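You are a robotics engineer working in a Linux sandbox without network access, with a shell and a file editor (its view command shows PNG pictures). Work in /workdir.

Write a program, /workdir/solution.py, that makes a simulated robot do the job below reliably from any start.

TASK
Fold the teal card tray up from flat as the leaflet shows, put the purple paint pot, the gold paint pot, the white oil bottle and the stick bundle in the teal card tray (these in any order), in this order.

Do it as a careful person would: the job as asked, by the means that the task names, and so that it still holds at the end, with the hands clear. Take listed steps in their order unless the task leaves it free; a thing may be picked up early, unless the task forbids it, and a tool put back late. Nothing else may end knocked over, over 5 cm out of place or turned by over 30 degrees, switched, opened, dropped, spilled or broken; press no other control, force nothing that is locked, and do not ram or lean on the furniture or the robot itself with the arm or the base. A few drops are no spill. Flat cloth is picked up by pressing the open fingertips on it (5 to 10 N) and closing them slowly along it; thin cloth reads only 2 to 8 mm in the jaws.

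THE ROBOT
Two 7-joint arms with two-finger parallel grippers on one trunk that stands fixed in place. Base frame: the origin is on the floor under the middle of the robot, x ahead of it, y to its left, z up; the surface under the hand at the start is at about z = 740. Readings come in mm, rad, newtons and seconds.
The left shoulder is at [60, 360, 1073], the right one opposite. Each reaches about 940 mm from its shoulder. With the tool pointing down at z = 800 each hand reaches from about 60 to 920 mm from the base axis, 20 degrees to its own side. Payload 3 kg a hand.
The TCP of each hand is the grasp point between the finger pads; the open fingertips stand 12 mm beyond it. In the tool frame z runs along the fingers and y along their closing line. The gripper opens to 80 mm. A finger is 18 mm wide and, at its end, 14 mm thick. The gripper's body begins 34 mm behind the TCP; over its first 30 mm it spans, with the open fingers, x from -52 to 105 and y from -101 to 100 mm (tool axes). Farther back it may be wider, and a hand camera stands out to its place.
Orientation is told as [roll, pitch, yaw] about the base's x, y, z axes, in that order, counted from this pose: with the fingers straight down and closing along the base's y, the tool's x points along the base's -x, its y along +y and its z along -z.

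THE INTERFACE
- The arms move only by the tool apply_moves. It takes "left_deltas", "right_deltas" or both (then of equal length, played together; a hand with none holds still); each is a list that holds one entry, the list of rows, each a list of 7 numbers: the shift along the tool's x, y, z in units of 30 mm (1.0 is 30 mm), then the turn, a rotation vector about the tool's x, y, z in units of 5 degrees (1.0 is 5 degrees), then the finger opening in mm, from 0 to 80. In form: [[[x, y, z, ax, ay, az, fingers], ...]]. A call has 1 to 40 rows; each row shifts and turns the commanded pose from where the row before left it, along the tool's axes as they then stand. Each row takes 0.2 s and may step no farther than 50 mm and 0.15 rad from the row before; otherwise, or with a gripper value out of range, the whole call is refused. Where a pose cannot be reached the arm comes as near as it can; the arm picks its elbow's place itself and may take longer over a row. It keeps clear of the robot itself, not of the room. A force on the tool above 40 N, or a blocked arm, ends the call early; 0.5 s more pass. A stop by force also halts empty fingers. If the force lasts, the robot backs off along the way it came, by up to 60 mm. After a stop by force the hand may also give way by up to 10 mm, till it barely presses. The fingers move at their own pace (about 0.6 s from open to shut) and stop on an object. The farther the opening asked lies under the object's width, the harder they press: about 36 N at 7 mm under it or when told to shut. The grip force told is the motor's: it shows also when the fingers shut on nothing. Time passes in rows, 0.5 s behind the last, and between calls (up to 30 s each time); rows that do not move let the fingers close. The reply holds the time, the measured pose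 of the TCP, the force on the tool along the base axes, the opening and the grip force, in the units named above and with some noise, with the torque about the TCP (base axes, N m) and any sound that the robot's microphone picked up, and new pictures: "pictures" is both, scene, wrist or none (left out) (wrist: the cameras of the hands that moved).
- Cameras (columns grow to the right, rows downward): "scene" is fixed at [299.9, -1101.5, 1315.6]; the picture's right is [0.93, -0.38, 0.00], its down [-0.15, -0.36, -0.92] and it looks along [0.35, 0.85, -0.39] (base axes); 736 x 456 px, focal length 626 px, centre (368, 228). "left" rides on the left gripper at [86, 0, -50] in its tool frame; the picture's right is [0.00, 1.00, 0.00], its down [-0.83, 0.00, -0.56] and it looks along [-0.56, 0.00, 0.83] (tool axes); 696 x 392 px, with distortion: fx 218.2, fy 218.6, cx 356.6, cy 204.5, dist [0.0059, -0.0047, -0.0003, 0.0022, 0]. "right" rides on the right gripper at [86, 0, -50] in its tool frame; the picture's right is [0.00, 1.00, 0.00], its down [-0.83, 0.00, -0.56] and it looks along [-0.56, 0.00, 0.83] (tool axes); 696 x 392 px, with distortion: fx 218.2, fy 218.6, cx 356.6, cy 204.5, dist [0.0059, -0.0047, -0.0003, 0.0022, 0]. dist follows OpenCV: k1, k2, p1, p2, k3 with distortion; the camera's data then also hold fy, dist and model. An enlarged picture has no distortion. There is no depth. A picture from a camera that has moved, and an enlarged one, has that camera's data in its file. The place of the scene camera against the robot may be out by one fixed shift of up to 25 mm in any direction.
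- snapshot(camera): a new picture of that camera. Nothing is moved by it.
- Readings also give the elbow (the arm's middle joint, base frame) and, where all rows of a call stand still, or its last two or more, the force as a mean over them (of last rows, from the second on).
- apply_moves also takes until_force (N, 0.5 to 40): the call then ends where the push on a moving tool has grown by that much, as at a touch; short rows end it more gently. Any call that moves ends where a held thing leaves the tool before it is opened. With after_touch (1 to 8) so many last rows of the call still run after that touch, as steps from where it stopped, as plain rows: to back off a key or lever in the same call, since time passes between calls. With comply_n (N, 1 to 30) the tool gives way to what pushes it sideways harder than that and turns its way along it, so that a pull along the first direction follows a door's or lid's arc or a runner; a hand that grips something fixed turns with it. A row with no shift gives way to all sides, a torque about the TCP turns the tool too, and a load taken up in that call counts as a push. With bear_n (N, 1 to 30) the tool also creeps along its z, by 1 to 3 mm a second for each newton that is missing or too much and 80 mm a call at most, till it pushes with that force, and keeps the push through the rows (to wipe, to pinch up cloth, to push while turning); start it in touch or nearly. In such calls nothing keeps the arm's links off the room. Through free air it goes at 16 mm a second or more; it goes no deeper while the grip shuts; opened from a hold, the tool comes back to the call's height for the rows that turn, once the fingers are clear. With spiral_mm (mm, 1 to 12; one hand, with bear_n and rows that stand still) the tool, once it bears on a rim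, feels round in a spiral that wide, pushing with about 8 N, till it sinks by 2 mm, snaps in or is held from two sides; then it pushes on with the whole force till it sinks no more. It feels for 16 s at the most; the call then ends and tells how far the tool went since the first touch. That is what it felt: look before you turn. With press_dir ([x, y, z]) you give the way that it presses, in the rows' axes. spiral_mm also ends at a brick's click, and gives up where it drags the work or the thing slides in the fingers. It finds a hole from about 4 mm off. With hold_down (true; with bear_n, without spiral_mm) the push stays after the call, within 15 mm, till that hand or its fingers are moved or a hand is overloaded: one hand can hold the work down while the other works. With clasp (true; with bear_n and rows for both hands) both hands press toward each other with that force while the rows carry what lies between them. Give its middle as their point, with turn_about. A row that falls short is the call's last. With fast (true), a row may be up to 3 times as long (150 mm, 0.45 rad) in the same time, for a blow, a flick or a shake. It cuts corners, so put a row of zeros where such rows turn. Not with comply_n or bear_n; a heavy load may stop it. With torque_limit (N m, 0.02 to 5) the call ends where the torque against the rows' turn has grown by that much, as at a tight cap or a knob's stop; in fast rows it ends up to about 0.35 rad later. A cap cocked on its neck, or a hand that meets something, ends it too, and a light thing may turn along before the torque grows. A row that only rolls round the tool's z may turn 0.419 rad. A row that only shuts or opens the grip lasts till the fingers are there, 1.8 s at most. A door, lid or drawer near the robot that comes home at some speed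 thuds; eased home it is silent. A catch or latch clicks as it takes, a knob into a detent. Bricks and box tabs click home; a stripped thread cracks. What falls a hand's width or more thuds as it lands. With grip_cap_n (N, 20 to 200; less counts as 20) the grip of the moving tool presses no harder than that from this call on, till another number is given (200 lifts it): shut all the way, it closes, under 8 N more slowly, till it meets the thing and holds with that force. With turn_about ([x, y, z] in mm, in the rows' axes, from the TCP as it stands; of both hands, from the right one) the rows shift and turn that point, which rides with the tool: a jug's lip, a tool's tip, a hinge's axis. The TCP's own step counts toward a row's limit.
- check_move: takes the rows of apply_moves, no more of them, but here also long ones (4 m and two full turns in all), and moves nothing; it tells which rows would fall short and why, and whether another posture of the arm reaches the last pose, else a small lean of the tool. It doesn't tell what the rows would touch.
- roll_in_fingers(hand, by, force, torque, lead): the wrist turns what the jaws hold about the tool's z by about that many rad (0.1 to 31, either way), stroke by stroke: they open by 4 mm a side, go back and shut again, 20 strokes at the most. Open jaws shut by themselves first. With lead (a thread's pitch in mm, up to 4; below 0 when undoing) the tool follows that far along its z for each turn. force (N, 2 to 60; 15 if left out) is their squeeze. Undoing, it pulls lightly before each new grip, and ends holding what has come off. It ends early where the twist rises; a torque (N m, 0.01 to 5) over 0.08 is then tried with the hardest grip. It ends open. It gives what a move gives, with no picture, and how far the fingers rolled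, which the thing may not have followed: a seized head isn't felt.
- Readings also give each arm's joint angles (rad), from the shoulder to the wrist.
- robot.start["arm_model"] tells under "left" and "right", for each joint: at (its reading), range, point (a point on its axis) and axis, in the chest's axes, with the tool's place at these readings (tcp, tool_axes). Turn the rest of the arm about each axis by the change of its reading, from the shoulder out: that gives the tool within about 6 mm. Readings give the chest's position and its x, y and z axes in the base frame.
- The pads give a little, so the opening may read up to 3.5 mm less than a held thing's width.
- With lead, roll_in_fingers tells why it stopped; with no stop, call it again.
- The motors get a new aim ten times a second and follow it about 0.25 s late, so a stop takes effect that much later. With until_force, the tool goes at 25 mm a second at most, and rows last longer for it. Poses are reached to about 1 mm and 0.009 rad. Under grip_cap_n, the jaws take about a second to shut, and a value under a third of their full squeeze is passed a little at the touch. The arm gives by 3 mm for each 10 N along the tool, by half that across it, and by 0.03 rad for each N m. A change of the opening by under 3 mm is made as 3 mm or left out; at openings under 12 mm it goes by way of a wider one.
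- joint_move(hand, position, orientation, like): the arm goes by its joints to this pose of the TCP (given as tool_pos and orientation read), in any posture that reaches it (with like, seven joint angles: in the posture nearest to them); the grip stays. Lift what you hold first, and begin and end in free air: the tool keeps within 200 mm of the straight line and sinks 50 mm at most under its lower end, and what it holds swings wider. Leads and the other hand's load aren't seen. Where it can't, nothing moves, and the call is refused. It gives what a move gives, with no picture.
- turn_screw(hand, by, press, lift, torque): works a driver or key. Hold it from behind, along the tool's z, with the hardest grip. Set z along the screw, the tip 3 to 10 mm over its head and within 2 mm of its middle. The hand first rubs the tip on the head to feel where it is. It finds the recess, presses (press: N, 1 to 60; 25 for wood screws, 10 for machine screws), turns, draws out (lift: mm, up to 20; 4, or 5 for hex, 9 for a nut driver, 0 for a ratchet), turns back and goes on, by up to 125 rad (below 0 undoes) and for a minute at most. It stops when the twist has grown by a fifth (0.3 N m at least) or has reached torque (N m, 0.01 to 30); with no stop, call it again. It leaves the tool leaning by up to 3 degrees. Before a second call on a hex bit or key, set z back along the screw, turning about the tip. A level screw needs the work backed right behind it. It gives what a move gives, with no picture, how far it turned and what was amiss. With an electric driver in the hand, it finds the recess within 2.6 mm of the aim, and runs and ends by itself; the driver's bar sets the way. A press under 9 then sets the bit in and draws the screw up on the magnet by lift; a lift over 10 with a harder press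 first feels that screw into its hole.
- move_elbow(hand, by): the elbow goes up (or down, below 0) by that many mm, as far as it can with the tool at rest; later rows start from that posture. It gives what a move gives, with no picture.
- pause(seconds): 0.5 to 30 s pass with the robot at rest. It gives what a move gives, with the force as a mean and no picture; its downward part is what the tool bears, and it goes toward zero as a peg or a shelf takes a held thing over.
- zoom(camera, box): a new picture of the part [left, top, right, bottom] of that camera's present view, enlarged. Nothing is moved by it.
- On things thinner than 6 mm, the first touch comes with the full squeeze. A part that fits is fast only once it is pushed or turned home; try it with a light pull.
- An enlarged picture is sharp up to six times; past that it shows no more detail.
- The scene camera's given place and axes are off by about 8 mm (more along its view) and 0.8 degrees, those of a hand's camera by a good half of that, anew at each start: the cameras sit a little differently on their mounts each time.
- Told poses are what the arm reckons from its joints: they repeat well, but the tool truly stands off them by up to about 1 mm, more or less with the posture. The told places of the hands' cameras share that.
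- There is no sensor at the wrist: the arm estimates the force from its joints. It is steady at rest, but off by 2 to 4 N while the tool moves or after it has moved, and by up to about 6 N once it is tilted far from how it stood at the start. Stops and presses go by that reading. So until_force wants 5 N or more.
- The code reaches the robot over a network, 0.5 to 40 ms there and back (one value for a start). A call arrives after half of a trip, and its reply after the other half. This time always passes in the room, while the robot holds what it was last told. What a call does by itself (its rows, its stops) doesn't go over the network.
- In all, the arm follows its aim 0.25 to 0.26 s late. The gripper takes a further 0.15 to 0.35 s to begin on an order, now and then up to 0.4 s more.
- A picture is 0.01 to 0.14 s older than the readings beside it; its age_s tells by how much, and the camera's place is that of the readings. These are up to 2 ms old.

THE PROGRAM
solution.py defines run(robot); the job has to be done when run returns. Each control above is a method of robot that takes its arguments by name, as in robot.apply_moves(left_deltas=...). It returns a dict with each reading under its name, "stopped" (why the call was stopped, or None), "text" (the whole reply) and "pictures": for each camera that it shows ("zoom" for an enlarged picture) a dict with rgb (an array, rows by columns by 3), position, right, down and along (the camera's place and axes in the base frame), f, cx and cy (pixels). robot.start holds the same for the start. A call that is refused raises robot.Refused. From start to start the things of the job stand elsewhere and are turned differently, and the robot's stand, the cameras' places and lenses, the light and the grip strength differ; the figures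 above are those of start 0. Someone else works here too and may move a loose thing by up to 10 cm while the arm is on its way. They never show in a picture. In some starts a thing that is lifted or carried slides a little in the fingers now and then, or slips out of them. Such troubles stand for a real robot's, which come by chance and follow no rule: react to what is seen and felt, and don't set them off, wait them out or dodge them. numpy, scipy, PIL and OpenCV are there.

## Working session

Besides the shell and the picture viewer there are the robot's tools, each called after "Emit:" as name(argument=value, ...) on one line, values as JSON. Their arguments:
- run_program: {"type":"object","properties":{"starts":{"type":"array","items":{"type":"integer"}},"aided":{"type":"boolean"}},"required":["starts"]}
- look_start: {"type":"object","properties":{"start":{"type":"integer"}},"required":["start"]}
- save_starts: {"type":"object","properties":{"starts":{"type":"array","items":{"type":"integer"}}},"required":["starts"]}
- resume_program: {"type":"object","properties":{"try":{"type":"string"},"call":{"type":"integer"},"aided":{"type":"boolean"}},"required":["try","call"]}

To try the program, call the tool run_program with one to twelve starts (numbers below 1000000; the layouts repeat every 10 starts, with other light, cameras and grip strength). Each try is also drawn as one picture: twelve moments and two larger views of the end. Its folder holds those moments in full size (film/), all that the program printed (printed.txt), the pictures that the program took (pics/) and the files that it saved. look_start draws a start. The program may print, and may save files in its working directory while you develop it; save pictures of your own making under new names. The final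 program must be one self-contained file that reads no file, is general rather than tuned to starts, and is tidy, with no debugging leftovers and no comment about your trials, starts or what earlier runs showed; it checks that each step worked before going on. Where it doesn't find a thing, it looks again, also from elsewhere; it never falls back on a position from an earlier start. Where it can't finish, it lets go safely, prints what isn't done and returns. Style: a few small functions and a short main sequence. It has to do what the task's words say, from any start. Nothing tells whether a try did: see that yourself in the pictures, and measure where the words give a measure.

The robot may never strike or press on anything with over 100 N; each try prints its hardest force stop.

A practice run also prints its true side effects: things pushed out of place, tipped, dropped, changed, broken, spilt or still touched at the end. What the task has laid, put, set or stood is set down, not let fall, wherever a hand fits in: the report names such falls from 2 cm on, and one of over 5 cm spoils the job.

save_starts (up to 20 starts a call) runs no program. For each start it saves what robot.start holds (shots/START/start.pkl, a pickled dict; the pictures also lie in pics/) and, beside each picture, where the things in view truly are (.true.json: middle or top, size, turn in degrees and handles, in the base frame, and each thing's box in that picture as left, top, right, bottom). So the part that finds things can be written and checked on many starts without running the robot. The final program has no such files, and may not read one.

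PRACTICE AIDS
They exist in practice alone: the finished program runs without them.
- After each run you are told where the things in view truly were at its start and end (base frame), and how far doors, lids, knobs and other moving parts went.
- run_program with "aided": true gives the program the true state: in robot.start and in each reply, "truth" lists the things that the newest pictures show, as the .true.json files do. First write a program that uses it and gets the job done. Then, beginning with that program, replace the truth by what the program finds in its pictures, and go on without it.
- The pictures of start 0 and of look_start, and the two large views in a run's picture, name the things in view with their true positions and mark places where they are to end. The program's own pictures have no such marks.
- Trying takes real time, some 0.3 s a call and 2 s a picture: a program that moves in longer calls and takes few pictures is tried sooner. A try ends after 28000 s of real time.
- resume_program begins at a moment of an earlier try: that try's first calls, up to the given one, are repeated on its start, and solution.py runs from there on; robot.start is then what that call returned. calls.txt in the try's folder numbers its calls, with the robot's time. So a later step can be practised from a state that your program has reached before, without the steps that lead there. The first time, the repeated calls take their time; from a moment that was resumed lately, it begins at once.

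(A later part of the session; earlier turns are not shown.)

```bash
cd /workdir; cat dev/src/2_tray.py dev/src/3_see.py dev/src/4_items.py
```

```text
# ---------------------------------------------------------------- the tray

class Tray:
    """Place and crease angles of the tray. Its axes run across (away from the robot), along
    (to the left) and up. Creases are named (kind, across side, along side)."""

    CREASES = ([("wall", a, 0) for a in (-1, 1)]
               + [("ear", a, s) for a in (-1, 1) for s in (-1, 1)]
               + [(kind, 0, s) for kind in ("end", "roll") for s in (-1, 1)])

    def __init__(self, centre, yaw, angles=None):
        self.centre, self.yaw = np.array(centre[:2], float), yaw
        self.angles = dict.fromkeys(self.CREASES, 0.0) | (angles or {})
        self.axes = rot(UP, yaw)

    def at(self, across, along, up):
        return np.r_[self.centre, TABLE] + self.axes @ [across, along, up]

    def local(self, point):
        return (point - self.at(0, 0, 0)) @ self.axes

    def moved(self, centre, yaw):
        return Tray(centre, yaw, self.angles)

    def folded(self, angles):
        return Tray(self.centre, self.yaw, self.angles | angles)

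    def reversed(self):
        return Tray(self.centre, self.yaw, {(k, -a, -s): v for (k, a, s), v in self.angles.items()})

    def closed(self, s):
        return self.angles["end", 0, s] > 78 and self.angles["roll", 0, s] > 160

    def numbers(self):
        return np.r_[self.centre, self.yaw, [self.angles[c] for c in self.CREASES]]

    @classmethod
    def of(cls, numbers):
        return cls(numbers[:2], numbers[2], dict(zip(cls.CREASES, numbers[3:])))

    def panels(self):
        """(origin, two axes, outline, bare top edges) of every panel, in the tray's axes."""
        def box(length, half, far_half):
            return [(0, -half), (length, -far_half), (length, far_half), (0, half)]

        middle = CARD / 2 * UP
        yield middle - HALF_WIDTH * X, X, Y, box(2 * HALF_WIDTH, HALF_LENGTH, HALF_LENGTH), []
        for a in (-1, 1):
            cos, sin = heading(self.angles["wall", a, 0])
            crease, rise, inward = middle + a * HALF_WIDTH * X, a * cos * X + sin * UP, cos * UP - a * sin * X
            yield crease, rise, Y, box(WALL, EAR_CREASE, EAR_CREASE), [1] if sin > 0.7 else []
            for s in (-1, 1):
                bare = sin > 0.7 and self.angles["roll", 0, s] < 60
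                out = heading(self.angles["ear", a, s]) @ [s * Y, inward]
                yield crease + s * EAR_CREASE * Y, rise, out, EAR, [1, 2] if bare else []
        for s in (-1, 1):
            crease, angle = middle + s * HALF_LENGTH * Y, self.angles["end", 0, s]
            for length, *halves in ((OUTER, 61.5, 61.5), (TOP, 61.5, 57.5), (INNER, 57.5, 54.5)):
                out = heading(angle) @ [s * Y, UP]
                yield crease, out, X, box(length, *halves), []
                crease, angle = crease + length * out, angle + self.angles["roll", 0, s] / 2

    def surfaces(self):
        """The teal faces and the bare cut edges that show from above, as polygons."""
        faces, edges, base = [], [], self.at(0, 0, 0)
        for origin, u, v, outline, bare in self.panels():
            sheet, lift = origin + np.array(outline) @ [u, v], CARD / 2 * np.cross(u, v)
            front, back = (base + (sheet + d) @ self.axes.T for d in (lift, -lift))
            faces += [front, back]
            edges += [np.array([front[i], front[i + 1], back[i + 1], back[i]]) for i in bare]
        return faces, edges


# ---------------------------------------------------------------- seeing

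class View:
    """A hand camera's picture. `mount` corrects the camera's told place: a shift and a turn."""

    CLEAR_ROWS = 275  # the fingers fill the rows below

    def __init__(self, picture, mount):
        self.picture, self.mount = picture, mount
        rgb = picture["rgb"][:self.CLEAR_ROWS].astype(np.float32)
        light, spread = rgb.mean(2), np.ptp(rgb, axis=2)
        grey = rgb[(spread < 0.3 * light) & (light >= np.percentile(light, 60))]
        self.white = np.median(grey, 0) if len(grey) else np.full(3, 160.0)
        self.rgb = (rgb / self.white).astype(np.float32)

    def camera(self):
        axes = np.array([self.picture[k] for k in ("right", "down", "along")])
        turn = Rotation.from_rotvec(self.mount[3:], degrees=True).as_matrix()
        return self.picture["position"] + self.mount[:3] @ axes, turn @ axes

    def project(self, points):
        p, (eye, axes) = self.picture, self.camera()
        local = (points - eye) @ axes.T
        x, y = (np.clip(local[..., i] / np.maximum(local[..., 2], 1), -2.2, 2.2) for i in (0, 1))
        k1, k2, p1, p2, k3 = p.get("dist", np.zeros(5))
        r = np.minimum(x * x + y * y, 3.6)
        x, y = x * k + 2 * p1 * x * y + p2 * (r + 2 * x * x), y * k + p1 * (r + 2 * y * y) + 2 * p2 * x * y
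        return np.stack([x * p["f"] + p["cx"], y * p.get("fy", p["f"]) + p["cy"]], -1) - 0.5

    def plan(self, image, xs, ys, z):
        """The image as a map of the level z, with rows xs and columns ys; NaN where unseen."""
        grid = np.stack(np.broadcast_arrays(xs[:, None], ys[None, :], z), -1)
        return cv2.remap(image, self.project(grid).astype(np.float32), None, cv2.INTER_LINEAR,
                         borderValue=[np.nan] * 3)

    def tealness(self, window=1):
        """Measured against the darkest pixel of a window, it is linear across the card's edges."""
        cyan = self.rgb[..., 1:].mean(2)
        return (cyan - self.rgb[..., 0]) / (cv2.erode(cyan, np.ones((window, window))) + 0.06)


def largest_patch(mask):
    _, labels, stats, _ = cv2.connectedComponentsWithStats(mask.astype(np.uint8))
    return labels == 1 + np.argmax(stats[1:, cv2.CC_STAT_AREA]) if len(stats) > 1 else mask


class Silhouette:
    """The card as one view shows it, to be compared with drawings of the model."""

    FINE = 3

    def __init__(self, view, closed=False):
        self.view, self.closed, teal = view, closed, view.tealness()
        rough, link = cv2.GaussianBlur(teal, None, 1.5) > 0.22, np.ones((19, 19) if closed else (7, 7))
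        rough = cv2.morphologyEx(rough.astype(np.uint8), cv2.MORPH_OPEN, np.ones((3, 3)))
        patch = largest_patch(cv2.morphologyEx(rough, cv2.MORPH_CLOSE, link))
        if patch.sum() < 2000:
            raise Trouble("the tray is not in sight")
        soft = np.clip(view.tealness(5) / np.percentile(teal[patch], 35) * 1.4 - 0.2, 0, 1)
        soft *= cv2.dilate(patch.astype(np.uint8), np.ones((7, 7)))
        if closed:  # whatever stands in the tray or hangs over it leaves no hole
            hull = cv2.fillConvexPoly(np.zeros_like(soft), cv2.convexHull(cv2.findNonZero(patch.astype(np.uint8))), 1)
            soft = np.maximum(soft, cv2.erode(hull, np.ones((5, 5))))
        x, y, w, h = cv2.boundingRect(patch.astype(np.uint8))
        self.corner = np.maximum([x - 40, y - 40], 0)
        self.seen = soft[self.corner[1]:y + h + 40, self.corner[0]:x + w + 40].astype(np.float32)
        self.patch = patch

    def draw(self, surfaces):
        height, width = self.seen.shape
        faces, edges = np.zeros((2, height * self.FINE, width * self.FINE), np.uint8)
        for canvas, polygons in zip((faces, edges), surfaces):
            if polygons:
                pixels = (self.view.project(np.vstack(polygons)) - self.corner + 0.5) * self.FINE - 0.5
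                corners = np.int32(np.round(pixels * 16))
                for outline in np.split(corners, np.cumsum([len(p) for p in polygons])[:-1]):
                    cv2.fillConvexPoly(canvas, outline, 255, shift=4)
        if self.closed:
            edges &= ~cv2.erode(faces, np.ones((7 * self.FINE, 7 * self.FINE)))
        return cv2.resize(faces & ~edges, (width, height), interpolation=cv2.INTER_AREA) / np.float32(255)

    def mismatch(self, surfaces, blur):
        thin = int(blur)
        return cv2.GaussianBlur(self.draw(surfaces) - self.seen, None, blur)[::thin, ::thin].ravel() * thin

    def centre(self):
        xs, ys = np.arange(400.0, 1000, 4), np.arange(-560.0, 560, 4)
        rows, columns = np.nonzero(self.view.plan(self.patch.astype(np.float32), xs, ys, TABLE + 10) > 0.5)
        if not len(rows):
            raise Trouble("the tray is not on the table")
        return np.array([xs[rows].mean(), ys[columns].mean()])


def mismatch(shapes, tray, blur):
    surfaces = tray.surfaces()
    return np.concatenate([shape.mismatch(surfaces, blur) for shape in shapes])


def misfit(shapes, tray, blur=2):
    """The share of the card's picture that the model does not explain."""
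    return np.sum(mismatch(shapes, tray, blur) ** 2) / sum(shape.seen.sum() for shape in shapes)


def solve(residual, guess, step, spread, rounds):
    """Gauss-Newton. Each unknown is drawn to its guess within its spread; no spread fixes it."""
    x, free = guess.copy(), np.flatnonzero(spread)
    pull = 2 / spread[free] ** 2
    for _ in range(rounds):
        slopes = np.array([(residual(x + d) - residual(x - d)) / (2 * step[i])
                           for i, d in zip(free, np.diag(step)[free])])
        change = np.linalg.solve(slopes @ slopes.T + np.diag(pull), slopes @ residual(x) + pull * (x - guess)[free])
        x[free] -= change
        if np.all(abs(change) < 0.15 * step[free]):
            break
    return x


def refine(shapes, tray, blur, loose=()):
    step, spread = np.r_[1, 1, 0.4, [2] * 10] * blur / 2, np.r_[99, 99, 99, [4 * (c in loose) for c in Tray.CREASES]]
    return Tray.of(solve(lambda x: mismatch(shapes, Tray.of(x), blur), tray.numbers(), step, spread, 8))


def variants(tray, crease):
    """The tray with this crease at every angle; an end flap also with every roll."""
    kind, _, s = crease
    if kind != "end":
        return [tray.folded({crease: angle}) for angle in range(0, 111, 6)]
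    return [tray.folded({crease: end, ("roll", 0, s): roll}) for end in range(0, 91, 10) for roll in range(0, 181, 15)]


def best_of(shapes, trays, blur):
    return refine(shapes, min(trays, key=lambda tray: misfit(shapes, tray, blur)), blur)


def fit_place(shapes, expected):
    centre = np.mean([shape.centre() for shape in shapes], 0)
    tray = best_of(shapes, [expected] + [expected.moved(centre, yaw) for yaw in range(-90, 90, 10)], 8)
    return refine(shapes, tray, 3)


def fit_tray(shapes, expected, doubtful=()):
    """Fit the model to the silhouettes; a crease in doubt keeps its angle unless another is clearly better."""
    tray = fit_place(shapes, expected)
    for creases in (doubtful, [c for c in Tray.CREASES if c[0] != "roll"]):
        for blur in (4, 2):
            for crease in creases:
                tray, other = refine(shapes, tray, blur), best_of(shapes, variants(tray, crease), blur)
                tray = other if misfit(shapes, other, blur) < 0.75 * misfit(shapes, tray, blur) else tray
        walls, rolls = Tray.CREASES[:2], [("roll", 0, s) for kind, _, s in creases if kind == "end"]
        tray = refine(shapes, tray, 1.2, [*walls, *creases, *rolls])
        if misfit(shapes, tray) < 0.012:
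            break
    if misfit(shapes, tray) > 0.04:
        raise Trouble("the card does not look like the tray")
    return tray


def fit_mounts(shapes, tray, mounts):
    """Correct both cameras' mounts in place from several views of the flat blank."""
    def residual(x):
        mounts[:] = x[3:].reshape(mounts.shape)
        return mismatch(shapes, tray.moved(x[:2], x[2]), blur)

    x = np.r_[tray.centre, tray.yaw, np.zeros(12)]
    step, spread = np.r_[1, 1, 0.4, ([1] * 3 + [0.25] * 3) * 2], np.r_[99, 99, 99, ([4] * 3 + [0.5] * 3) * 2]
    for blur in (5, 1.5):
        x = solve(residual, x, step * blur / 2, spread, 8)
    residual(x)
    return tray.moved(x[:2], x[2])


def table_edge(views, tray):
    """The x of the table's near edge as a line in y: where the bright top first ends."""
    xs, ys, found = np.arange(tray.centre[0], 400, -1), np.arange(-400.0, 401, 10), []
    for view in views:
        plan = view.plan(view.rgb, xs, ys, TABLE)
        light = cv2.blur(plan.mean(2), (1, 3))
        drop = np.nan_to_num((light[:-6] - light[6:]) / (light[:-6] + 0.05))
        plain = np.ptp(plan, axis=2)[:-6] < 0.2 * light[:-6]
        top = cv2.erode((plain & (light[:-6] > 0.45)).astype(np.uint8), np.ones((9, 1)), anchor=(0, 8))
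        for column, y in enumerate(ys):
            for row in np.flatnonzero(top[:, column] * drop[:, column] > 0.25)[:1]:
                found.append((y, xs[row + np.argmax(drop[row:row + 5, column]) + 3]))
    if len(found) < 25:
        raise Trouble("the table's edge is not in sight")
    y, x = np.array(found).T
    lines = [np.polyfit(y[[i, j]], x[[i, j]], 1) for i in range(0, len(y), 3) for j in range(0, i, 3) if abs(y[i] - y[j]) > 150]
    on_line = max((abs(np.polyval(line, y) - x) < 3 for line in lines if abs(line[0]) < 0.3), key=np.sum)
    return np.polyfit(y[on_line], x[on_line], 1)


def free_lane(views, tray, edge):
    """The y midway between whatever stands left and right of the blank near the table's edge."""
    xs, ys = np.arange(edge + 15, edge + 230, 3), np.arange(-480.0, 481, 3)
    taken = np.zeros(len(ys), bool)
    for view in views:
        red, _, blue = np.moveaxis(view.plan(view.rgb, xs, ys, TABLE + 9), 2, 0)
        warm = (red - blue > 0.25 * red).astype(np.uint8)
        taken |= cv2.morphologyEx(warm, cv2.MORPH_OPEN, np.ones((5, 4))).any(0)
    left = min(ys[taken & (ys > tray.centre[1] + 100)], default=300)
    right = max(ys[taken & (ys < tray.centre[1] - 100)], default=-300)
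    return np.clip((left + right) / 2, -70, 70)


# ---------------------------------------------------------------- the things to put in

BOARD = 9.0


@dataclass(frozen=True)
class Item:
    name: str
    size: tuple       # length, width, height
    colour: Callable  # picks out the pixels of the item's mark: its band, lid or cap
    radius: float     # of a disc that the mark covers
    mark: tuple       # height of the mark over the item's foot, seen from above and from beside
    grip: float       # height of the TCP over the item's foot
    place: tuple      # in the tray: across, along
    rings: tuple = ()  # height, radius and colour of the bands that show when it lies on its side

    @property
    def long(self):
        return self.size[0] > self.size[1]


@dataclass
class Sighting:
    foot: np.ndarray  # of a fallen item: on the table under the place to grip it
    yaw: float        # of a fallen item: toward its lid or cap
    score: float
    fallen: bool = False


def purple(r, g, b):
    return (b - g > 0.14) & (r - g > 0.03) & (b > r)


def gold(r, g, b):
    return (r - b > 0.22) & (g - b > 0.12) & (r > 0.9 * g)


def teal(r, g, b):
    return np.minimum(g, b) - r > 0.08


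def magenta(r, g, b):
    return (r - g > 0.18) & (b - g > 0.03) & (r > b)


def black(r, g, b):
    return (np.maximum(g, b) < 0.33) & (r < 0.33) & (r > 0.65 * g)


def grey(r, g, b):
    return (np.ptp([r, g, b], axis=0) < 0.28 * g) & (g > 0.3)


def pot_rings(colour):
    return (30, 22, colour), (14, 22, grey), (26, 22, colour), (2.5, 22, colour), (38, 23, grey)


ITEMS = [Item("stick bundle", (150, 18, 21), magenta, 8, (21, 15), 22, (7, 0)),
         Item("purple paint pot", (46, 46, 44), purple, 14, (44, 44), 28, (-31, -37), pot_rings(purple)),
         Item("gold paint pot", (46, 46, 44), gold, 14, (44, 44), 28, (-31, 37), pot_rings(gold)),
         Item("white oil bottle", (32, 32, 64), black, 6, (48, 47), 33, (38, 0),
              ((44, 8, black), (24.5, 16, teal), (33, 13, grey), (57, 3, black)))]
WAIST = 20  # from a fallen item's bottom to where it is gripped


def likeness(plan, item):
    """The small patches in the mark's colour, and how well each place matches the mark in its rim."""
    def share(mask, inner, outer):
        span = np.hypot(*np.mgrid[-24:25, -24:25])
        ring = (span >= inner) & (span <= outer)
        return cv2.filter2D(mask.astype(np.float32), -1, ring / ring.sum())

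    colours, r = np.moveaxis(plan, 2, 0), item.radius
    mask = cv2.morphologyEx(item.colour(*colours).astype(np.uint8), cv2.MORPH_OPEN, np.ones((5, 5)))
    _, labels, stats, _ = cv2.connectedComponentsWithStats(mask)
    mask = (mask > 0) & (stats[:, 2:4].max(1) < (90 if item.long else 45))[labels]
    rim = 1 if item.long else 0.5 + 0.5 * share(grey(*colours), r + 3, r + 8)
    return mask, cv2.dilate(share(mask, 0, r) * rim, np.ones((7, 7)))


def meeting(eyes, points):
    """Where the sight lines from the eyes through the points come closest."""
    lines = [(point - eye) / np.linalg.norm(point - eye) for eye, point in zip(eyes, points)]
    off = [np.eye(3) - np.outer(line, line) for line in lines]
    return np.linalg.solve(sum(off), sum(m @ eye for m, eye in zip(off, eyes)))


def locate(views, item, middle, reach):
    """The item standing within reach of the middle, where both views show its mark; or None."""
    xs, ys = (np.arange(m - r, m + r) for m, r in zip(middle, np.broadcast_to(reach, 2)))
    level = TABLE + BOARD / 2 + item.mark[1]
    masks, scores = zip(*(likeness(view.plan(view.rgb, xs, ys, level), item) for view in views))
    score = np.min(scores, 0)
    row, column = np.unravel_index(np.argmax(score), score.shape)
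    if score[row, column] < 0.63:
        return None
    near = np.hypot(xs[:, None] - xs[row], ys - ys[column]) < (50 if item.long else 26)
    patches = [np.argwhere(largest_patch(mask & near)) + [xs[0], ys[0]] for mask in masks]
    eyes, marks = [view.camera()[0] for view in views], [np.r_[patch.mean(0), level] for patch in patches]
    height = meeting(eyes, marks)[2] - item.mark[1]
    if abs(height - TABLE - BOARD / 2) > 14:
        return None
    height = np.clip(height, TABLE, TABLE + BOARD)
    top = eyes[1] + (marks[1] - eyes[1]) * (height + item.mark[0] - eyes[1][2]) / (level - eyes[1][2])
    (xx, xy), (_, yy) = np.cov(patches[1].T)
    merit = score[row, column] - np.linalg.norm(top - eyes[1]) / 2000
    return Sighting(np.r_[top[:2], height], np.degrees(np.arctan2(2 * xy, xx - yy) / 2), merit)


def locate_fallen(views, item, middle, reach):
    """The item lying on its side within reach of the middle, where both views show its rings; or None."""
    def rate(poses):
        """Rows of x, y, z, yaw; ring by ring, those that fail are left out."""
        scores = np.ones(len(poses))
        for (height, radius, colour), view in itertools.product(item.rings, views):
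            u = np.c_[heading(poses[:, 3]).T, np.zeros(len(poses))]
            centres = poses[:, :3] + item.size[1] / 2 * UP + (height - WAIST) * u
            arcs = [centres + radius * (cos * UP + sin * np.cross(UP, u)) for cos, sin in map(heading, range(-70, 71, 20))]
            columns, rows = np.moveaxis(view.project(np.array(arcs)), -1, 0)
            share = map_coordinates(masks[view, colour], [rows, columns], order=1).mean(0)
            poses, scores = poses[share > 0.15], (scores * share)[share > 0.15]
        return poses, scores ** (1 / len(item.rings) / len(views))

    masks = {(view, colour): cv2.GaussianBlur(colour(*np.moveaxis(view.rgb, 2, 0)).astype(np.float32), None, 0.8)
             for view in views for _, _, colour in item.rings}
    xs, ys = (np.arange(m - r, m + r, 2.5) for m, r in zip(middle, np.broadcast_to(reach, 2)))
    height, radius, colour = item.rings[0]
    shown = [view.plan(masks[view, colour], xs, ys, TABLE + BOARD / 2 + item.size[1] / 2 + radius) for view in views]
    cells = np.argwhere(np.min(shown, 0) > 0.3)
    poses = np.array([[*([xs[row], ys[column]] - (height - WAIST) * heading(yaw)), TABLE + BOARD / 2, yaw]
                      for row, column in cells[::1 + len(cells) // 3000] for yaw in range(0, 360, 15)]).reshape(-1, 4)
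    for spread in (3, 2, 1, 0.5):
        poses, scores = rate(poses)
        if not len(poses):
            return None
        best = poses[np.argsort(-scores)[:30]]
        poses = np.repeat(best, 100, 0) + np.random.default_rng(0).normal(0, spread, (100 * len(best), 4)) * [1, 1, 1, 3]
        poses[:, 2] = np.clip(poses[:, 2], TABLE, TABLE + BOARD)
    return Sighting(best[0, :3], best[0, 3], scores.max(), True) if scores.max() > 0.79 else None
```

```bash
cd /workdir; cat dev/src/6_job.py; ls runs | tail -8; cat dev/pr dev/sm
```

```text
# ---------------------------------------------------------------- the workbench

OVERHANG = 33  # from the table's edge to the tray's middle while it is folded


class Bench:
    """The two arms and what they know of the table."""

    def __init__(self, robot):
        self.robot = robot
        self.arms = {hand: Arm(robot, hand) for hand in SIDE}
        self.mounts = np.zeros((2, 6))
        self.tray = Tray([720, 0], 0)
        self.station = None  # where the tray is worked on, overhanging the table's edge
        self.loading, self.views = False, []

    def pair(self, y):
        """The arm on the side of y, and the other."""
        return (self.arms["left"], self.arms["right"])[::1 if y > 0 else -1]

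    def view(self, arm):
        for _ in range(3):
            picture = self.robot.snapshot(camera=arm.hand)["pictures"][arm.hand]
            if 50 < np.percentile(picture["rgb"].mean(2), 75) < 245:
                break
        return View(picture, self.mounts[list(SIDE).index(arm.hand)])

    def stand_by(self, arm, back=40, height=215):
        arm.rise(140)
        spot = np.r_[np.clip(self.tray.centre, [540, -120], [790, 120]), TABLE] + [-back, arm.side * 185, height]
        arm.swing(spot, tool(arm.hand, 0, ALONG, 15), OVERHAND, 80)

    def survey(self, *doubtful):
        """Clear the hands away and find the tray, from other places too if need be."""
        for back, height in ((40, 215), (70, 300), (-20, 330)):
            try:
                for arm in sorted(self.arms.values(), key=lambda arm: arm.side * arm.position[1]):
                    self.stand_by(arm, back, height)
                self.views = [self.view(arm) for arm in self.arms.values()]
                self.tray = fit_tray([Silhouette(view, self.loading) for view in self.views], self.tray, doubtful)
                return self.tray
            except Trouble as trouble:
                print(f"{trouble}; looking again")
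        raise GiveUp("the tray cannot be made out")

    def attempt(self, what, done, act, doubtful=(), tries=4):
        """Act and look again until the tray shows that the step is done."""
        for count in range(tries):
            if done():
                return
            try:
                act(count)
            except Trouble as trouble:
                print(f"{what}: {trouble}")
                self.let_go()
            self.survey(*doubtful)
        if not done():
            raise GiveUp(f"could not {what}")

    def let_go(self):
        for arm in sorted(self.arms.values(), key=lambda arm: abs(arm.read("gripper_force")) * (arm.read("width") > 1)):
            with contextlib.suppress(Trouble):
                if arm.read("width") > 13 and abs(arm.read("gripper_force")) > 10:
                    arm.move((np.r_[arm.position[:2], TABLE + 15],), step=5, until_force=7)
                if arm.position[2] < TABLE + 140:
                    arm.withdraw()

    def at(self, place, slack):
        return np.linalg.norm((self.tray.centre - place.centre) * [1, 0.4]) < slack and abs(self.tray.yaw - place.yaw) < slack / 2


def get_bearings(bench):
    """Calibrate the hand cameras on the flat blank and choose the station at the table's edge."""
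    for _ in range(3):
        bench.survey()
        views = list(bench.views)
        for arm in bench.arms.values():
            for twist, along in ((-90, 110), (-170, 90)):
                spot = np.r_[np.minimum(bench.tray.centre, [740, 99]), TABLE] + [0, arm.side * along, 260]
                arm.move((spot, tool(arm.hand, 0, twist)), still=1)
                views.append(bench.view(arm))
            bench.stand_by(arm)
        try:
            shapes = [Silhouette(view) for view in views]
            bench.tray = fit_mounts(shapes, Tray(bench.tray.centre, bench.tray.yaw), bench.mounts)
            if max(misfit([shape], bench.tray) for shape in shapes) > 0.02:
                raise Trouble("the views of the blank disagree")
            edge = table_edge(views, bench.tray)
        except Trouble as trouble:
            print(f"{trouble}; looking again")
            bench.mounts[:] = 0
            continue
        y = free_lane(views, bench.tray, edge[1])
        bench.station = Tray([np.polyval(edge, y) + OVERHANG, y], -np.degrees(np.arctan(edge[0])))
        return
    raise GiveUp("the blank and the table's edge cannot be made out")


# ---------------------------------------------------------------- moving the tray

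def take_arm(bench, y):
    """The arm on the side of y, once the other is out of its way."""
    arm, other = bench.pair(y)
    other.rise(140)
    other.move((np.array([600, other.side * 350, TABLE + 230]), tool(other.hand, 0, ALONG)))
    return arm


def drag_blank(bench):
    """Slide the flat blank to the station under the open fingertips; it lags, so aim a little past."""
    tray, goal = bench.tray, bench.station
    arm = take_arm(bench, tray.centre[1])
    past = np.clip(0.3 * (goal.centre - tray.centre), -6, 6)
    goal = Tray(goal.centre + past, goal.yaw + np.clip(0.9 * (goal.yaw - tray.yaw), -35, 35))
    arm.come_down(tray.at(0, 0, 21), tool(arm.hand, tray.yaw, ALONG), 80)
    arm.move((tray.at(0, 0, 10.5),), step=2, still=1)
    arm.move((goal.at(0, 0, 10.5), tool(arm.hand, goal.yaw, ALONG)), step=5, still=2)


def grip_wall(arm, tray, a, along, twist=ACROSS, lean=0):
    """Pinch a raised long wall from above."""
    arm.come_down(tray.at(a * (HALF_WIDTH + 1), along, 30), tool(arm.hand, tray.yaw, twist, lean), 36)
    if not 1.2 < arm.jaws(0) < 6:
        raise Trouble("the wall is not in the fingers")


def hold_wall(bench, arm, a, along, place):
    """Pinch a long wall, slide the tray to the place by it and keep it there."""
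    grip_wall(arm, bench.tray, a, along)
    arm.move((place.at(a * HALF_WIDTH, along, 30), tool(arm.hand, place.yaw, ACROSS)), step=6, still=1)
    bench.tray = bench.tray.moved(place.centre, place.yaw)
    return bench.tray


def release(arm, opening=30):
    arm.jaws(opening)
    arm.rise(140)


def slide_tray(bench, place):
    arm = take_arm(bench, bench.tray.centre[1])
    hold_wall(bench, arm, max((FAR, NEAR), key=lambda a: bench.tray.angles["wall", a, 0] > 60), 0, place)
    release(arm)


def turn_round(bench):
    """Carry the blank by its raised wall, just clear of the table, through half a turn."""
    tray, station = bench.tray, bench.station
    arm = take_arm(bench, -tray.yaw if abs(tray.yaw) > 15 else tray.centre[1])
    grip_wall(arm, tray, NEAR, 0, -ACROSS, 12)

    def carried(centre, yaw, lift):
        return Tray(centre, yaw).at(-HALF_WIDTH, 0, 30 + lift), tool(arm.hand, yaw, -ACROSS, 12, 0.7 * lift)

    pivot, end = station.centre + [55, 0], station.yaw - arm.side * 180
    try:
        arm.move(carried(tray.centre, tray.yaw, 4), step=10)
        arm.move(*[carried(pivot, yaw, 17) for yaw in np.linspace(tray.yaw, end, 19)], step=12)
    finally:
        turned = np.degrees(tilt_and_twist(arm.hand, arm.axes)[2]) - arm.side * 90
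        bench.tray = tray.reversed().moved(station.centre, station.yaw) if abs(turned) > 90 else tray
    arm.move(carried(station.centre, end, 8), carried(station.centre, end, 0), step=6, still=1)
    release(arm)


# ---------------------------------------------------------------- folding

DWELL = 10  # seconds for an over-bent crease to take its set


def push_wall(bench, deepest):
    """One hand pins the floor; a finger of the other sweeps the near wall up from below and over."""
    tray, start = bench.tray, bench.tray.angles["wall", NEAR, 0]
    pusher, holder = bench.pair(tray.centre[1])

    def behind_wall(angle, pitch=70):
        cos, sin = heading(angle)
        axes, push = tool(pusher.hand, tray.yaw, ACROSS, 0, np.clip(100 - angle, 0, pitch)), tray.axes @ [sin, 0, cos]
        point = tray.at(-HALF_WIDTH - 42 * cos, pusher.side * 80, CARD / 2 + 42 * sin)
        return touching(point - CARD / 2 * push, axes, push), axes, 0

    first, axes, _ = behind_wall(start - 20)
    outside = first - 26 * tray.axes @ X
    pusher.swing(np.r_[outside[:2], TABLE + 200] + [0, pusher.side * 40, 0], axes, UNDERHAND, 0)
    holder.come_down(tray.at(12, holder.side * 85, 21), tool(holder.hand, tray.yaw, ALONG, 0, -6), 80)
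    holder.shift(-14 * UP, step=2, still=1)
    pusher.move((outside + 60 * UP,), (outside,), (first,))
    bench.tray = tray.folded({("wall", NEAR, 0): 84})
    pusher.move(*map(behind_wall, np.linspace(start - 15, deepest, 34)), step=6, still=1)
    bench.robot.pause(seconds=DWELL)
    pusher.move(*[behind_wall(angle, 0) for angle in np.linspace(deepest, 65, 9)], step=10)
    pusher.shift([-10, 0, 110])
    holder.rise(140)


def push_ear(bench, a, s, deepest):
    """One hand holds the wall; the shut fingers of the other sweep its ear into the tray."""
    (pusher, holder), start = bench.pair(s), bench.tray.angles["ear", a, s]
    tray = hold_wall(bench, holder, a, -s * 70, bench.station)

    def behind_ear(angle):
        cos, sin = heading(angle)
        out, back = np.array([-a * sin, s * cos]), np.array([a * cos, s * sin])
        middle = [a * HALF_WIDTH, s * EAR_CREASE] + 33 * out + (14 * abs(cos) + 9 * abs(sin) + CARD / 2) * back
        return tray.at(*middle, 34), tool(pusher.hand, tray.yaw, ACROSS), 0

    pusher.come_down(*behind_ear(start - 25))
    bench.tray = tray.folded({("ear", a, s): 90})
    pusher.move(*map(behind_ear, np.linspace(start - 20, deepest, 18)), step=8, still=1)
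    bench.robot.pause(seconds=DWELL)
    pusher.move(*map(behind_ear, np.linspace(deepest, 65, 9)), step=10)
    pusher.rise(140)
    release(holder)


def raise_end(bench, s):
    """A finger gets under the end flap where it overhangs the table's edge and sweeps it upright."""
    (pusher, holder), start = bench.pair(s), bench.tray.angles["end", 0, s]
    tray, axes = bench.station, tool(pusher.hand, bench.station.yaw, ACROSS, 0, 70)
    pusher.swing(tray.at(-90, s * 150, 200), axes, UNDERHAND, 0)
    tray = hold_wall(bench, holder, NEAR, -s * 30, bench.station)

    def behind_flap(angle):
        cos, sin = heading(angle)
        push = tray.axes @ [0, -s * sin, cos]
        point = tray.at(0, s * (HALF_LENGTH + 40 * cos), CARD / 2 + 40 * sin)
        _, along, up = tray.local(touching(point - CARD / 2 * push, axes, push))
        return tray.at(-57, along, up), axes, 0

    first, front = behind_flap(start - 20)[0], -32 * tray.axes @ X
    pusher.move((first + front + 60 * UP,), (first + front,))
    if pusher.move((first,), step=5, until_force=10):
        raise Trouble("the finger met something on its way under the flap")
    bench.tray = tray.folded({("end", 0, s): 45})
    pusher.move(*map(behind_flap, np.linspace(start - 15, 90, 22)), step=6, still=1)
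    bench.robot.pause(seconds=DWELL / 2)
    pusher.move(*map(behind_flap, np.linspace(90, 20, 8)), step=10)
    pusher.shift(front)
    pusher.move((tray.at(-90, s * 150, 200),))
    release(holder)


def on_inner_wall(end, roll, reach):
    """(along, up) of the point on the inner wall's outer face that lies `reach` from its crease."""
    return ([HALF_LENGTH, CARD / 2] + OUTER * heading(end) + TOP * heading(end + roll / 2)
            + reach * heading(end + roll) + CARD / 2 * heading(end + roll - 90))


def roll_end(bench, s):
    """The open hand pushes the flap over the ears, straddles the end wall and pinches it shut."""
    worker, holder = bench.pair(s)
    end, roll = (bench.tray.angles[kind, 0, s] for kind in ("end", "roll"))
    tray = hold_wall(bench, holder, FAR, -s * 72, bench.station)
    axes, level = tool(worker.hand, tray.yaw, ALONG), max(92, roll)

    def over(k):
        now = end + (88 - end) * k, roll + (level - roll) * k
        along, up = on_inner_wall(*now, 36) if sum(now) > 90 else on_inner_wall(*now, 47.5) - [0, 11.5]
        return tray.at(0, s * (along + 44), up + 12), axes, 60

    def down(k):
        inside, up = on_inner_wall(88 + 2 * k, level + (160 - level) * k, 26 + 12 * min(1, 2 * k))
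        outside = HALF_LENGTH + CARD / 2 + 28 * (1 - k) ** 2 + 1.5
        return tray.at(0, s * (inside + outside) / 2, up + 12), axes, outside - inside

    clear = heading(max(end + roll, 90) - 90)
    worker.come_down(over(0)[0] + 14 * tray.axes @ [0, s * clear[0], clear[1]], axes, 60)
    bench.tray = tray.folded({("end", 0, s): 60, ("roll", 0, s): 100})
    worker.move(*map(over, np.linspace(0, 1, 24)), step=7)
    path = [down(k) for k in np.linspace(0, 1, 18)]
    while path:
        try:
            worker.move(*path, step=3, still=2)
            break
        except Slipped:  # the card is meant to slide through the fingers here
            path = [waypoint for waypoint in path[1:] if waypoint[0][2] < worker.position[2]]
    if seat_tabs(worker, tray, s):
        press_home(worker, tray, s)
        bench.tray = tray.folded({("end", 0, s): 90, ("roll", 0, s): 180})
    worker.move((tray.at(0, s * 170, 140),))
    release(holder)


def seat_tabs(arm, tray, s):
    """Pinch the end wall and rock the inner wall down; tell whether its tabs clicked."""
    def pinch(height, lean=0):
        return tray.at(0, s * EAR_CREASE, height), tool(arm.hand, tray.yaw, ALONG, lean), 0

    arm.clicks = 0
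    for _ in range(3):
        arm.move(pinch(34), step=1.5, still=5)
        if arm.read("width") < 12:
            break
        arm.jaws(24)
    for lean in (-11, -14, -14):
        if arm.clicks < 2 and arm.read("width") < 12:
            arm.move(pinch(29, lean), step=1.5, still=2)
            arm.move(pinch(31), step=2)
    arm.jaws(24)
    arm.rise(90)
    return arm.clicks > 0


def press_home(arm, tray, s):
    """Bear on the inner wall alone with the outer of the shut fingers; farther out if it slides off."""
    for inset in (16.5, 14.5, 12.5):
        along = s * (HALF_LENGTH - inset)
        arm.move((tray.at(0, along, 76), None, 0), still=4)
        arm.move((tray.at(0, along, 57.5),), step=1.5, still=5)
        slid_off = arm.read("tool_pos")[2] < TABLE + 61.5
        along -= s * 7 * slid_off
        arm.move((tray.at(0, along, 58),), (tray.at(0, along, 82),), step=4, still=1)
        if not slid_off:
            break


def fold_tray(bench):
    def angle(*crease):
        return bench.tray.angles[crease]

    def fold_wall(count):
        if bench.at(bench.station, 11):
            push_wall(bench, 150)
        elif max(angle("wall", a, 0) for a in (NEAR, FAR)) > 60:
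            slide_tray(bench, bench.station)
        else:
            drag_blank(bench)

    def close_end(s):
        (raise_end if angle("end", 0, s) < 25 else roll_end)(bench, s)

    near = [("wall", NEAR, 0)]
    bench.attempt("fold the first long wall up", lambda: angle("wall", NEAR, 0) > 72, fold_wall, near, 10)
    bench.attempt("turn the blank round", lambda: angle("wall", FAR, 0) > 60, lambda _: turn_round(bench), near + [("wall", FAR, 0)])
    bench.attempt("fold the second long wall up", lambda: angle("wall", NEAR, 0) > 72, fold_wall, near, 6)
    for s, a in itertools.product((1, -1), (NEAR, FAR)):
        bench.attempt("fold an ear in", lambda: angle("ear", a, s) > 75,
                      lambda count: push_ear(bench, a, s, 146 + 4 * count), [("ear", a, s)])
    for s in (1, -1):
        bench.attempt("close an end wall", lambda: bench.tray.closed(s), lambda _: close_end(s), [("end", 0, s)], 6)
    inboard = Tray(bench.station.at(60, 0, 0), bench.station.yaw)
    bench.attempt("slide the tray onto the table", lambda: bench.at(inboard, 15), lambda _: slide_tray(bench, inboard))


044_start2054
045_start223
046_start223
047_start2087
048_start2087
049_start2087
050_start2087
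051_start2087
#!/bin/bash
d=$(ls -d /workdir/runs/* | sort -t/ -k4 -n | tail -1); [ -n "$1" ] && d=$(ls -d /workdir/runs/$1* | tail -1); grep -v "^$" $d/printed.txt | sed "s/array//g" | cut -c1-220
#!/bin/bash
# summary of the odd lines of the newest run
n=${1:-$(ls /workdir/runs | sort -n | tail -1 | cut -d_ -f1)}
for d in /workdir/runs/${n}_*; do echo "== $(basename $d)"; grep -v "^$" $d/printed.txt | sed "s/array//g" | grep -v "^t[0-9]\|  seen\|  close \|  true\|  watch\|  down\|touch $\|^cal" | cut -c1-170; done
```

```bash
cd /workdir; grep -v '^$' runs/051_start2087/printed.txt | cut -c1-260 | head -70; grep -n -i 'stand_up\|swing' runs/051_start2087/joints.txt | tail -30 | cut -c1-200
```

```text
t624 [646.5 -20.7  -0.1] 89 92 90 90 90 90 90 90 180 180 fit 0.001 err [ 1.5  0.3 -0.1]  true 90 90 -99 -99 -99 90 90 90 179 179 el 336 -345
grip 29.2 39.1
grip 45.4 41.8
t695 [646.7 -20.8  -0. ] 89 92 90 90 90 90 90 90 180 180 fit 0.001 err [ 1.7  0.2 -0. ]  true 90 90 -99 -99 -99 90 90 90 179 179 el 362 -363
   seen [('stic', array([ 820. , -335. ,  748.2]), 0.85), ('purp', array([663.8, 192.2, 740.1]), 0.96, 'FALLEN', 301), ('gold', array([812.8, 287.9, 749. ]), 0.87), ('whit', array([ 710.7, -191.1,  740. ]), 0.79, 'FALLEN', 30)]
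   true [819.0, -336.0, 759.0] 9.0 0 [749.0, 770.0]
   close stick bundle (array([ 820.3, -335.7,  748.9]), 9, 0.91, (array([ 0,  0, 22]), np.float64(8.856857693777187), 0))
   t740 stopped in row 14 (right hand): touch 
   down -0.7
t753 [646.6 -20.6  -0.1] 89 92 90 90 90 90 90 90 180 180 fit 0.001 err [ 1.6  0.4 -0.1]  true 90 90 -99 90 90 90 90 90 179 179 el 362 -364
   seen [('stic', array([ 6.7, -1.2,  8.5]), 0.89), ('purp', array([663.9, 191.7, 740. ]), 0.96, 'FALLEN', 301), ('gold', array([812.4, 287.7, 749. ]), 0.87), ('whit', array([ 711.1, -190.7,  740. ]), 0.87, 'FALLEN', 31)]
   true [663.0, 190.0, 763.0] 36.0 88 [733.0, 792.0]
   close purple paint pot (array([663.1, 190. , 740. ]), 300, 0.92, (array([ 0.,  0., 25.]), np.float64(-60.34715030360377), 0))
   REFUSED joint_move it found no way there; nothing moved
   t844 stopped in row 13 (left hand): touch 
   down 0.5
purple paint pot: the left hand cannot swing round from here
t858 [646.4 -20.8  -0. ] 89 92 90 90 90 90 90 90 180 180 fit 0.001 err [ 1.4  0.2 -0. ]  true 90 90 -99 -99 90 90 90 90 179 179 el 367 -364
   seen [('stic', array([ 7. , -1.2,  8.5]), 0.89), ('purp', array([661.2, 191.9, 740. ]), 0.95, 'FALLEN', 300), ('gold', array([812.6, 287.6, 749. ]), 0.87), ('whit', array([ 710.6, -190.5,  740. ]), 0.79, 'FALLEN', 31)]
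   true [660.0, 190.0, 762.0] 40.0 88 [735.0, 789.0]
   close purple paint pot (array([660.3, 190. , 740. ]), 298, 0.92, (array([ 0.,  0., 25.]), np.float64(-62.113018199163434), 0))
   REFUSED joint_move it found no way there; nothing moved
   t914 stopped in row 13 (left hand): touch 
   down -0.2
purple paint pot: the left hand cannot swing round from here
t929 [646.6 -20.6  -0. ] 89 92 90 90 90 90 90 90 180 180 fit 0.001 err [ 1.6  0.4 -0. ]  true 90 90 -99 -99 90 90 90 90 179 179 el 363 -361
   seen [('stic', array([ 6.7, -0.8,  9. ]), 0.89), ('purp', array([660.6, 191.3, 740. ]), 0.95, 'FALLEN', 299), ('gold', array([812.6, 287.7, 749. ]), 0.87), ('whit', array([ 711.2, -190.9,  740. ]), 0.87, 'FALLEN', 31)]
   true [660.0, 189.0, 763.0] 39.0 88 [736.0, 790.0]
   close purple paint pot (array([660. , 189.3, 740. ]), 298, 0.92, (array([ 0.,  0., 25.]), np.float64(-62.26198269732373), 0))
   REFUSED joint_move it found no way there; nothing moved
   t1019 stopped in row 15 (left hand): touch 
   down -1.2
purple paint pot: the left hand cannot swing round from here
t1032 [646.6 -20.7   0. ] 89 92 90 90 90 90 90 90 180 180 fit 0.002 err [1.6 0.3 0. ]  true 90 90 -99 -99 90 90 90 90 179 179 el 370 -365
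   seen [('stic', array([ 6.9, -1. ,  7.7]), 0.89), ('purp', array([661.7, 188.3, 740. ]), 0.96, 'FALLEN', 298), ('gold', array([812.6, 287.7, 749. ]), 0.87), ('whit', array([ 711. , -190.9,  740. ]), 0.79, 'FALLEN', 31)]
   true [661.0, 186.0, 763.0] 38.0 88 [736.0, 790.0]
   close purple paint pot (array([660.8, 186.4, 740. ]), 297, 0.91, (array([ 0.,  0., 25.]), np.float64(-63.204399891219396), 0))
   REFUSED joint_move it found no way there; nothing moved
   t1090 stopped in row 15 (left hand): touch 
   down -0.5
purple paint pot: the left hand cannot swing round from here
t1103 [646.7 -20.7   0. ] 89 92 90 90 90 90 90 90 180 180 fit 0.001 err [1.7 0.3 0. ]  true 90 90 -99 -99 90 90 90 90 179 179 el 363 -362
   seen [('stic', array([ 6.7, -1.1,  8.3]), 0.89), ('purp', array([661.4, 188.9, 740. ]), 0.95, 'FALLEN', 298), ('gold', array([812.8, 287.7, 749. ]), 0.87), ('whit', array([ 711. , -190.9,  740. ]), 0.8, 'FALLEN', 31)]
   true [661.0, 186.0, 763.0] 38.0 88 [736.0, 790.0]
   close purple paint pot (array([660.3, 186.5, 740. ]), 295, 0.91, (array([ 0.,  0., 25.]), np.float64(-64.80776833076982), 0))
   REFUSED joint_move it found no way there; nothing moved
   t1161 stopped in row 14 (left hand): touch 
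   down -0.2
purple paint pot: the left hand cannot swing round from here
t1174 [646.6 -20.8  -0. ] 89 92 90 90 90 90 90 90 180 180 fit 0.001 err [ 1.6  0.2 -0. ]  true 90 90 -99 -99 90 90 90 90 179 179 el 363 -361
   seen [('stic', array([ 6.9, -1. ,  7.7]), 0.89), ('purp', array([660.8, 188.1, 740. ]), 0.96, 'FALLEN', 297), ('gold', array([812.9, 287.5, 749. ]), 0.87), ('whit', array([ 710.6, -190.6,  740. ]), 0.8, 'FALLEN', 31)]
   true [660.0, 186.0, 763.0] 37.0 88 [736.0, 790.0]
   close purple paint pot (array([660.1, 186.1, 740. ]), 295, 0.91, (array([ 0.,  0., 25.]), np.float64(-64.86993139500203), 0))
   REFUSED joint_move it found no way there; nothing moved
   t1232 stopped in row 14 (left hand): touch 
   down -1.1
purple paint pot: the left hand cannot swing round from here
t1245 [646.6 -20.5  -0. ] 89 92 90 90 90 90 90 90 180 180 fit 0.001 err [ 1.6  0.5 -0. ]  true 90 90 -99 -99 90 90 90 90 179 179 el 363 -361
   seen [('stic', array([ 6.7, -1.3,  9. ]), 0.9), ('purp', array([659.1, 185.8, 740. ]), 0.96, 'FALLEN', 296), ('gold', array([812.3, 287.7, 749. ]), 0.87), ('whit', array([ 710.9, -191.1,  740. ]), 0.8, 'FALLEN', 31)]
   true [658.0, 184.0, 763.0] 39.0 88 [736.0, 789.0]
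   close purple paint pot (array([658.1, 184. , 740. ]), 294, 0.89, (array([ 0.,  0., 25.]), np.float64(-66.32136516081437), 0))
   REFUSED joint_move it found no way there; nothing moved
   t1301 stopped in row 14 (left hand): touch 
   down -0.7
purple paint pot: the left hand cannot swing round from here
t1314 [646.4 -20.4  -0. ] 89 92 90 90 90 90 90 90 180 180 fit 0.001 err [ 1.4  0.6 -0. ]  true 90 90 -99 -99 90 90 90 90 179 179 el 363 -361
   seen [('stic', array([ 6.6, -1.1,  9. ]), 0.89), ('purp', array([652.4, 183.1, 740. ]), 0.96, 'FALLEN', 294), ('gold', array([812.7, 287.6, 749. ]), 0.87), ('whit', array([ 711.1, -190.9,  740. ]), 0.86, 'FALLEN', 31)]
   true [652.0, 181.0, 763.0] -167.0 88 [736.0, 790.0]
   close purple paint pot (array([651.6, 181.6, 740. ]), 293, 0.91, (array([ 0.,  0., 25.]), np.float64(-66.93977505353223), 0))
   REFUSED joint_move it found no way there; nothing moved
298:1281.3 stand_up<load_tray l [582 139 963] [ -24   16   48  121  -16   49 -145] [ 212  361 1361]
299:1285.3 stand_up<load_tray l [582 139 962] [  15    8   14  142 -143   56  -19] [ 172  307 1375]
300:1286.3 swing<stand_up l [582 139 962] [  15    8   14  142 -143   56  -19] [ 172  307 1375]
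302:1290.9 swing<carrying l [658 183 915] [ -9  26  28 110 -16  47 -39] [ 269  356 1323]
311:1312.2 swing<stand_by l [606 164 954] [  0  12  18 122  15  41   5] [ 207  336 1364]
313:1314.3 swing<stand_by r [ 606 -205  954] [  0  11  13 124  17  43   0] [ 200 -342 1368]
348:1383.8 stand_up<load_tray l [581 138 963] [ -28   17   52  121  -18   49 -144] [ 215  369 1359]
349:1387.8 stand_up<load_tray l [581 138 963] [  13    8   16  143 -143   56  -19] [ 173  308 1374]
350:1388.7 swing<stand_up l [581 139 962] [  13    8   16  143 -143   56  -19] [ 173  308 1374]
352:1393.3 swing<carrying l [652 181 914] [-15  27  34 110 -20  48 -36] [ 271  370 1322]
361:1414.7 swing<stand_by l [606 164 954] [  0  12  18 122  15  41   6] [ 207  336 1363]
363:1418.3 swing<stand_by r [ 606 -205  955] [ -4  11  17 124  16  42   0] [ 199 -344 1368]
388:1469.6 swing<stand_by l [606 164 954] [  0  12  18 122  15  42   5] [ 207  337 1363]
390:1471.7 swing<stand_by r [ 606 -205  954] [  0  11  14 124  17  42   0] [ 199 -341 1368]
424:1536.6 swing<stand_by r [ 606 -205  955] [ -4  11  17 124  16  42   0] [ 200 -345 1368]
426:1540.2 swing<stand_by l [606 164 954] [ -2  12  19 122  15  41   5] [ 206  338 1363]
460:1602.7 swing<stand_by r [ 606 -205  954] [ -3  11  17 124  16  42   0] [ 199 -345 1367]
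462:1606.3 swing<stand_by l [606 164 955] [  0  12  17 122  15  42   5] [ 206  335 1364]
478:1634.3 swing<stand_by r [ 606 -205  954] [ -4  11  17 124  16  42   0] [ 200 -345 1367]
480:1636.4 swing<stand_by l [606 164 954] [  0  12  17 122  15  42   5] [ 206  335 1364]
514:1698.5 swing<stand_by r [ 606 -205  955] [ -4  11  17 124  16  42   0] [ 199 -346 1368]
516:1700.8 swing<stand_by l [606 164 955] [ -1  12  18 122  15  41   5] [ 207  337 1364]
532:1729.0 swing<stand_by r [ 606 -205  955] [ -4  11  17 124  16  42   0] [ 200 -346 1368]
534:1732.6 swing<stand_by l [607 164 955] [  0  12  17 122  15  42   5] [ 207  336 1364]
550:1762.9 swing<stand_by r [ 606 -205  954] [ -4  11  17 124  16  42   0] [ 200 -345 1367]
552:1766.5 swing<stand_by l [606 164 954] [  0  12  17 122  15  41   5] [ 206  335 1364]
568:1794.7 swing<stand_by r [ 606 -204  955] [ -4  11  17 124  16  42   0] [ 200 -346 1368]
570:1796.7 swing<stand_by l [606 164 954] [  0  12  16 122  16  41   4] [ 205  335 1364]
586:1824.7 swing<stand_by r [ 606 -205  954] [ -4  11  17 124  16  42   0] [ 200 -345 1367]
588:1826.9 swing<stand_by l [607 164 954] [  1  12  16 122  16  42   5] [ 207  333 1364]
```

```bash
cd /workdir/dev; cat l2.py; python3 l2.py 2>&1 | tail -60
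```

```text
import pickle,glob,sys,time
exec(''.join(open(f).read() for f in sorted(glob.glob('src/*.py'))))
np.set_printoptions(precision=1,suppress=True,linewidth=200)
R=pickle.load(open(glob.glob('../runs/047*/lying.pkl')[0],'rb'))+pickle.load(open(glob.glob('../runs/046*/lying.pkl')[0],'rb'))
for r in R:
    V=[View(p,r['mount']) for p in r['pics']]; o=[]
    for it in ITEMS[1:]:
        t=time.time(); s=locate_fallen(V,it,[750,V[1].picture['position'][1]*.8],[210,290]); t=time.time()-t
        c=s and s.foot+np.r_[(it.size[2]/2-WAIST)*heading(s.yaw),it.size[1]/2]
        o.append('%s %s %.1fs'%(it.name[:4],s and '%s %.0f %.2f'%(c,s.yaw,s.score),t))
    print(r['item'][:4],r['true']['centre'],r['true']['tilt'],'|',' | '.join(o))
whit [692.0, -228.0, 756.0] 90 | purp None 0.0s | gold None 0.4s | whit [ 691.3 -227.8  756. ] 199 0.87 0.1s
whit [692.0, -228.0, 756.0] 90 | purp None 0.0s | gold None 0.5s | whit [ 691.3 -227.   756. ] 200 0.83 0.1s
whit [692.0, -228.0, 756.0] 90 | purp None 0.0s | gold None 0.3s | whit [ 691.6 -228.3  756. ] 197 0.83 0.1s
purp [633.0, 177.0, 763.0] 88 | purp [646.7 172.6 763. ] 334 0.81 0.1s | gold None 0.4s | whit None 0.0s
purp [633.0, 177.0, 763.0] 88 | purp [634.3 175.9 763. ] 147 0.95 0.1s | gold None 0.4s | whit None 0.0s
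purp [633.0, 177.0, 763.0] 88 | purp [634.1 176.7 763. ] 154 0.89 0.1s | gold None 0.2s | whit None 0.1s
whit [666.0, -372.0, 781.0] 0 | purp None 0.0s | gold None 0.6s | whit None 0.1s
whit [666.0, -372.0, 781.0] 0 | purp None 0.0s | gold None 0.3s | whit None 0.0s
whit [666.0, -372.0, 781.0] 0 | purp None 0.0s | gold None 0.7s | whit None 0.0s
whit [666.0, -372.0, 781.0] 0 | purp None 0.0s | gold None 0.3s | whit None 0.0s
purp [647.0, 197.0, 763.0] 88 | purp [647.4 197.  764.1] 121 0.79 0.1s | gold None 0.3s | whit None 0.0s
purp [647.0, 197.0, 763.0] 88 | purp [641.8 195.3 763. ] 115 0.92 0.1s | gold None 0.1s | whit None 0.0s
purp [647.0, 197.0, 763.0] 88 | purp [645.9 197.8 763. ] 118 0.86 0.1s | gold None 0.1s | whit None 0.0s
purp [647.0, 197.0, 763.0] 88 | purp [646.1 197.3 763. ] 118 0.96 0.1s | gold None 0.1s | whit None 0.0s
gold [739.0, 309.0, 772.0] 88 | purp None 0.1s | gold [737.9 308.7 770.1] 167 0.97 0.2s | whit None 0.0s
gold [739.0, 309.0, 772.0] 88 | purp [646.2 196.5 763.2] 120 0.90 0.1s | gold [738.5 309.  770.4] 164 0.91 0.2s | whit None 0.0s
gold [739.0, 309.0, 772.0] 88 | purp None 0.1s | gold [739.7 310.4 770. ] 174 0.92 0.2s | whit None 0.0s
```

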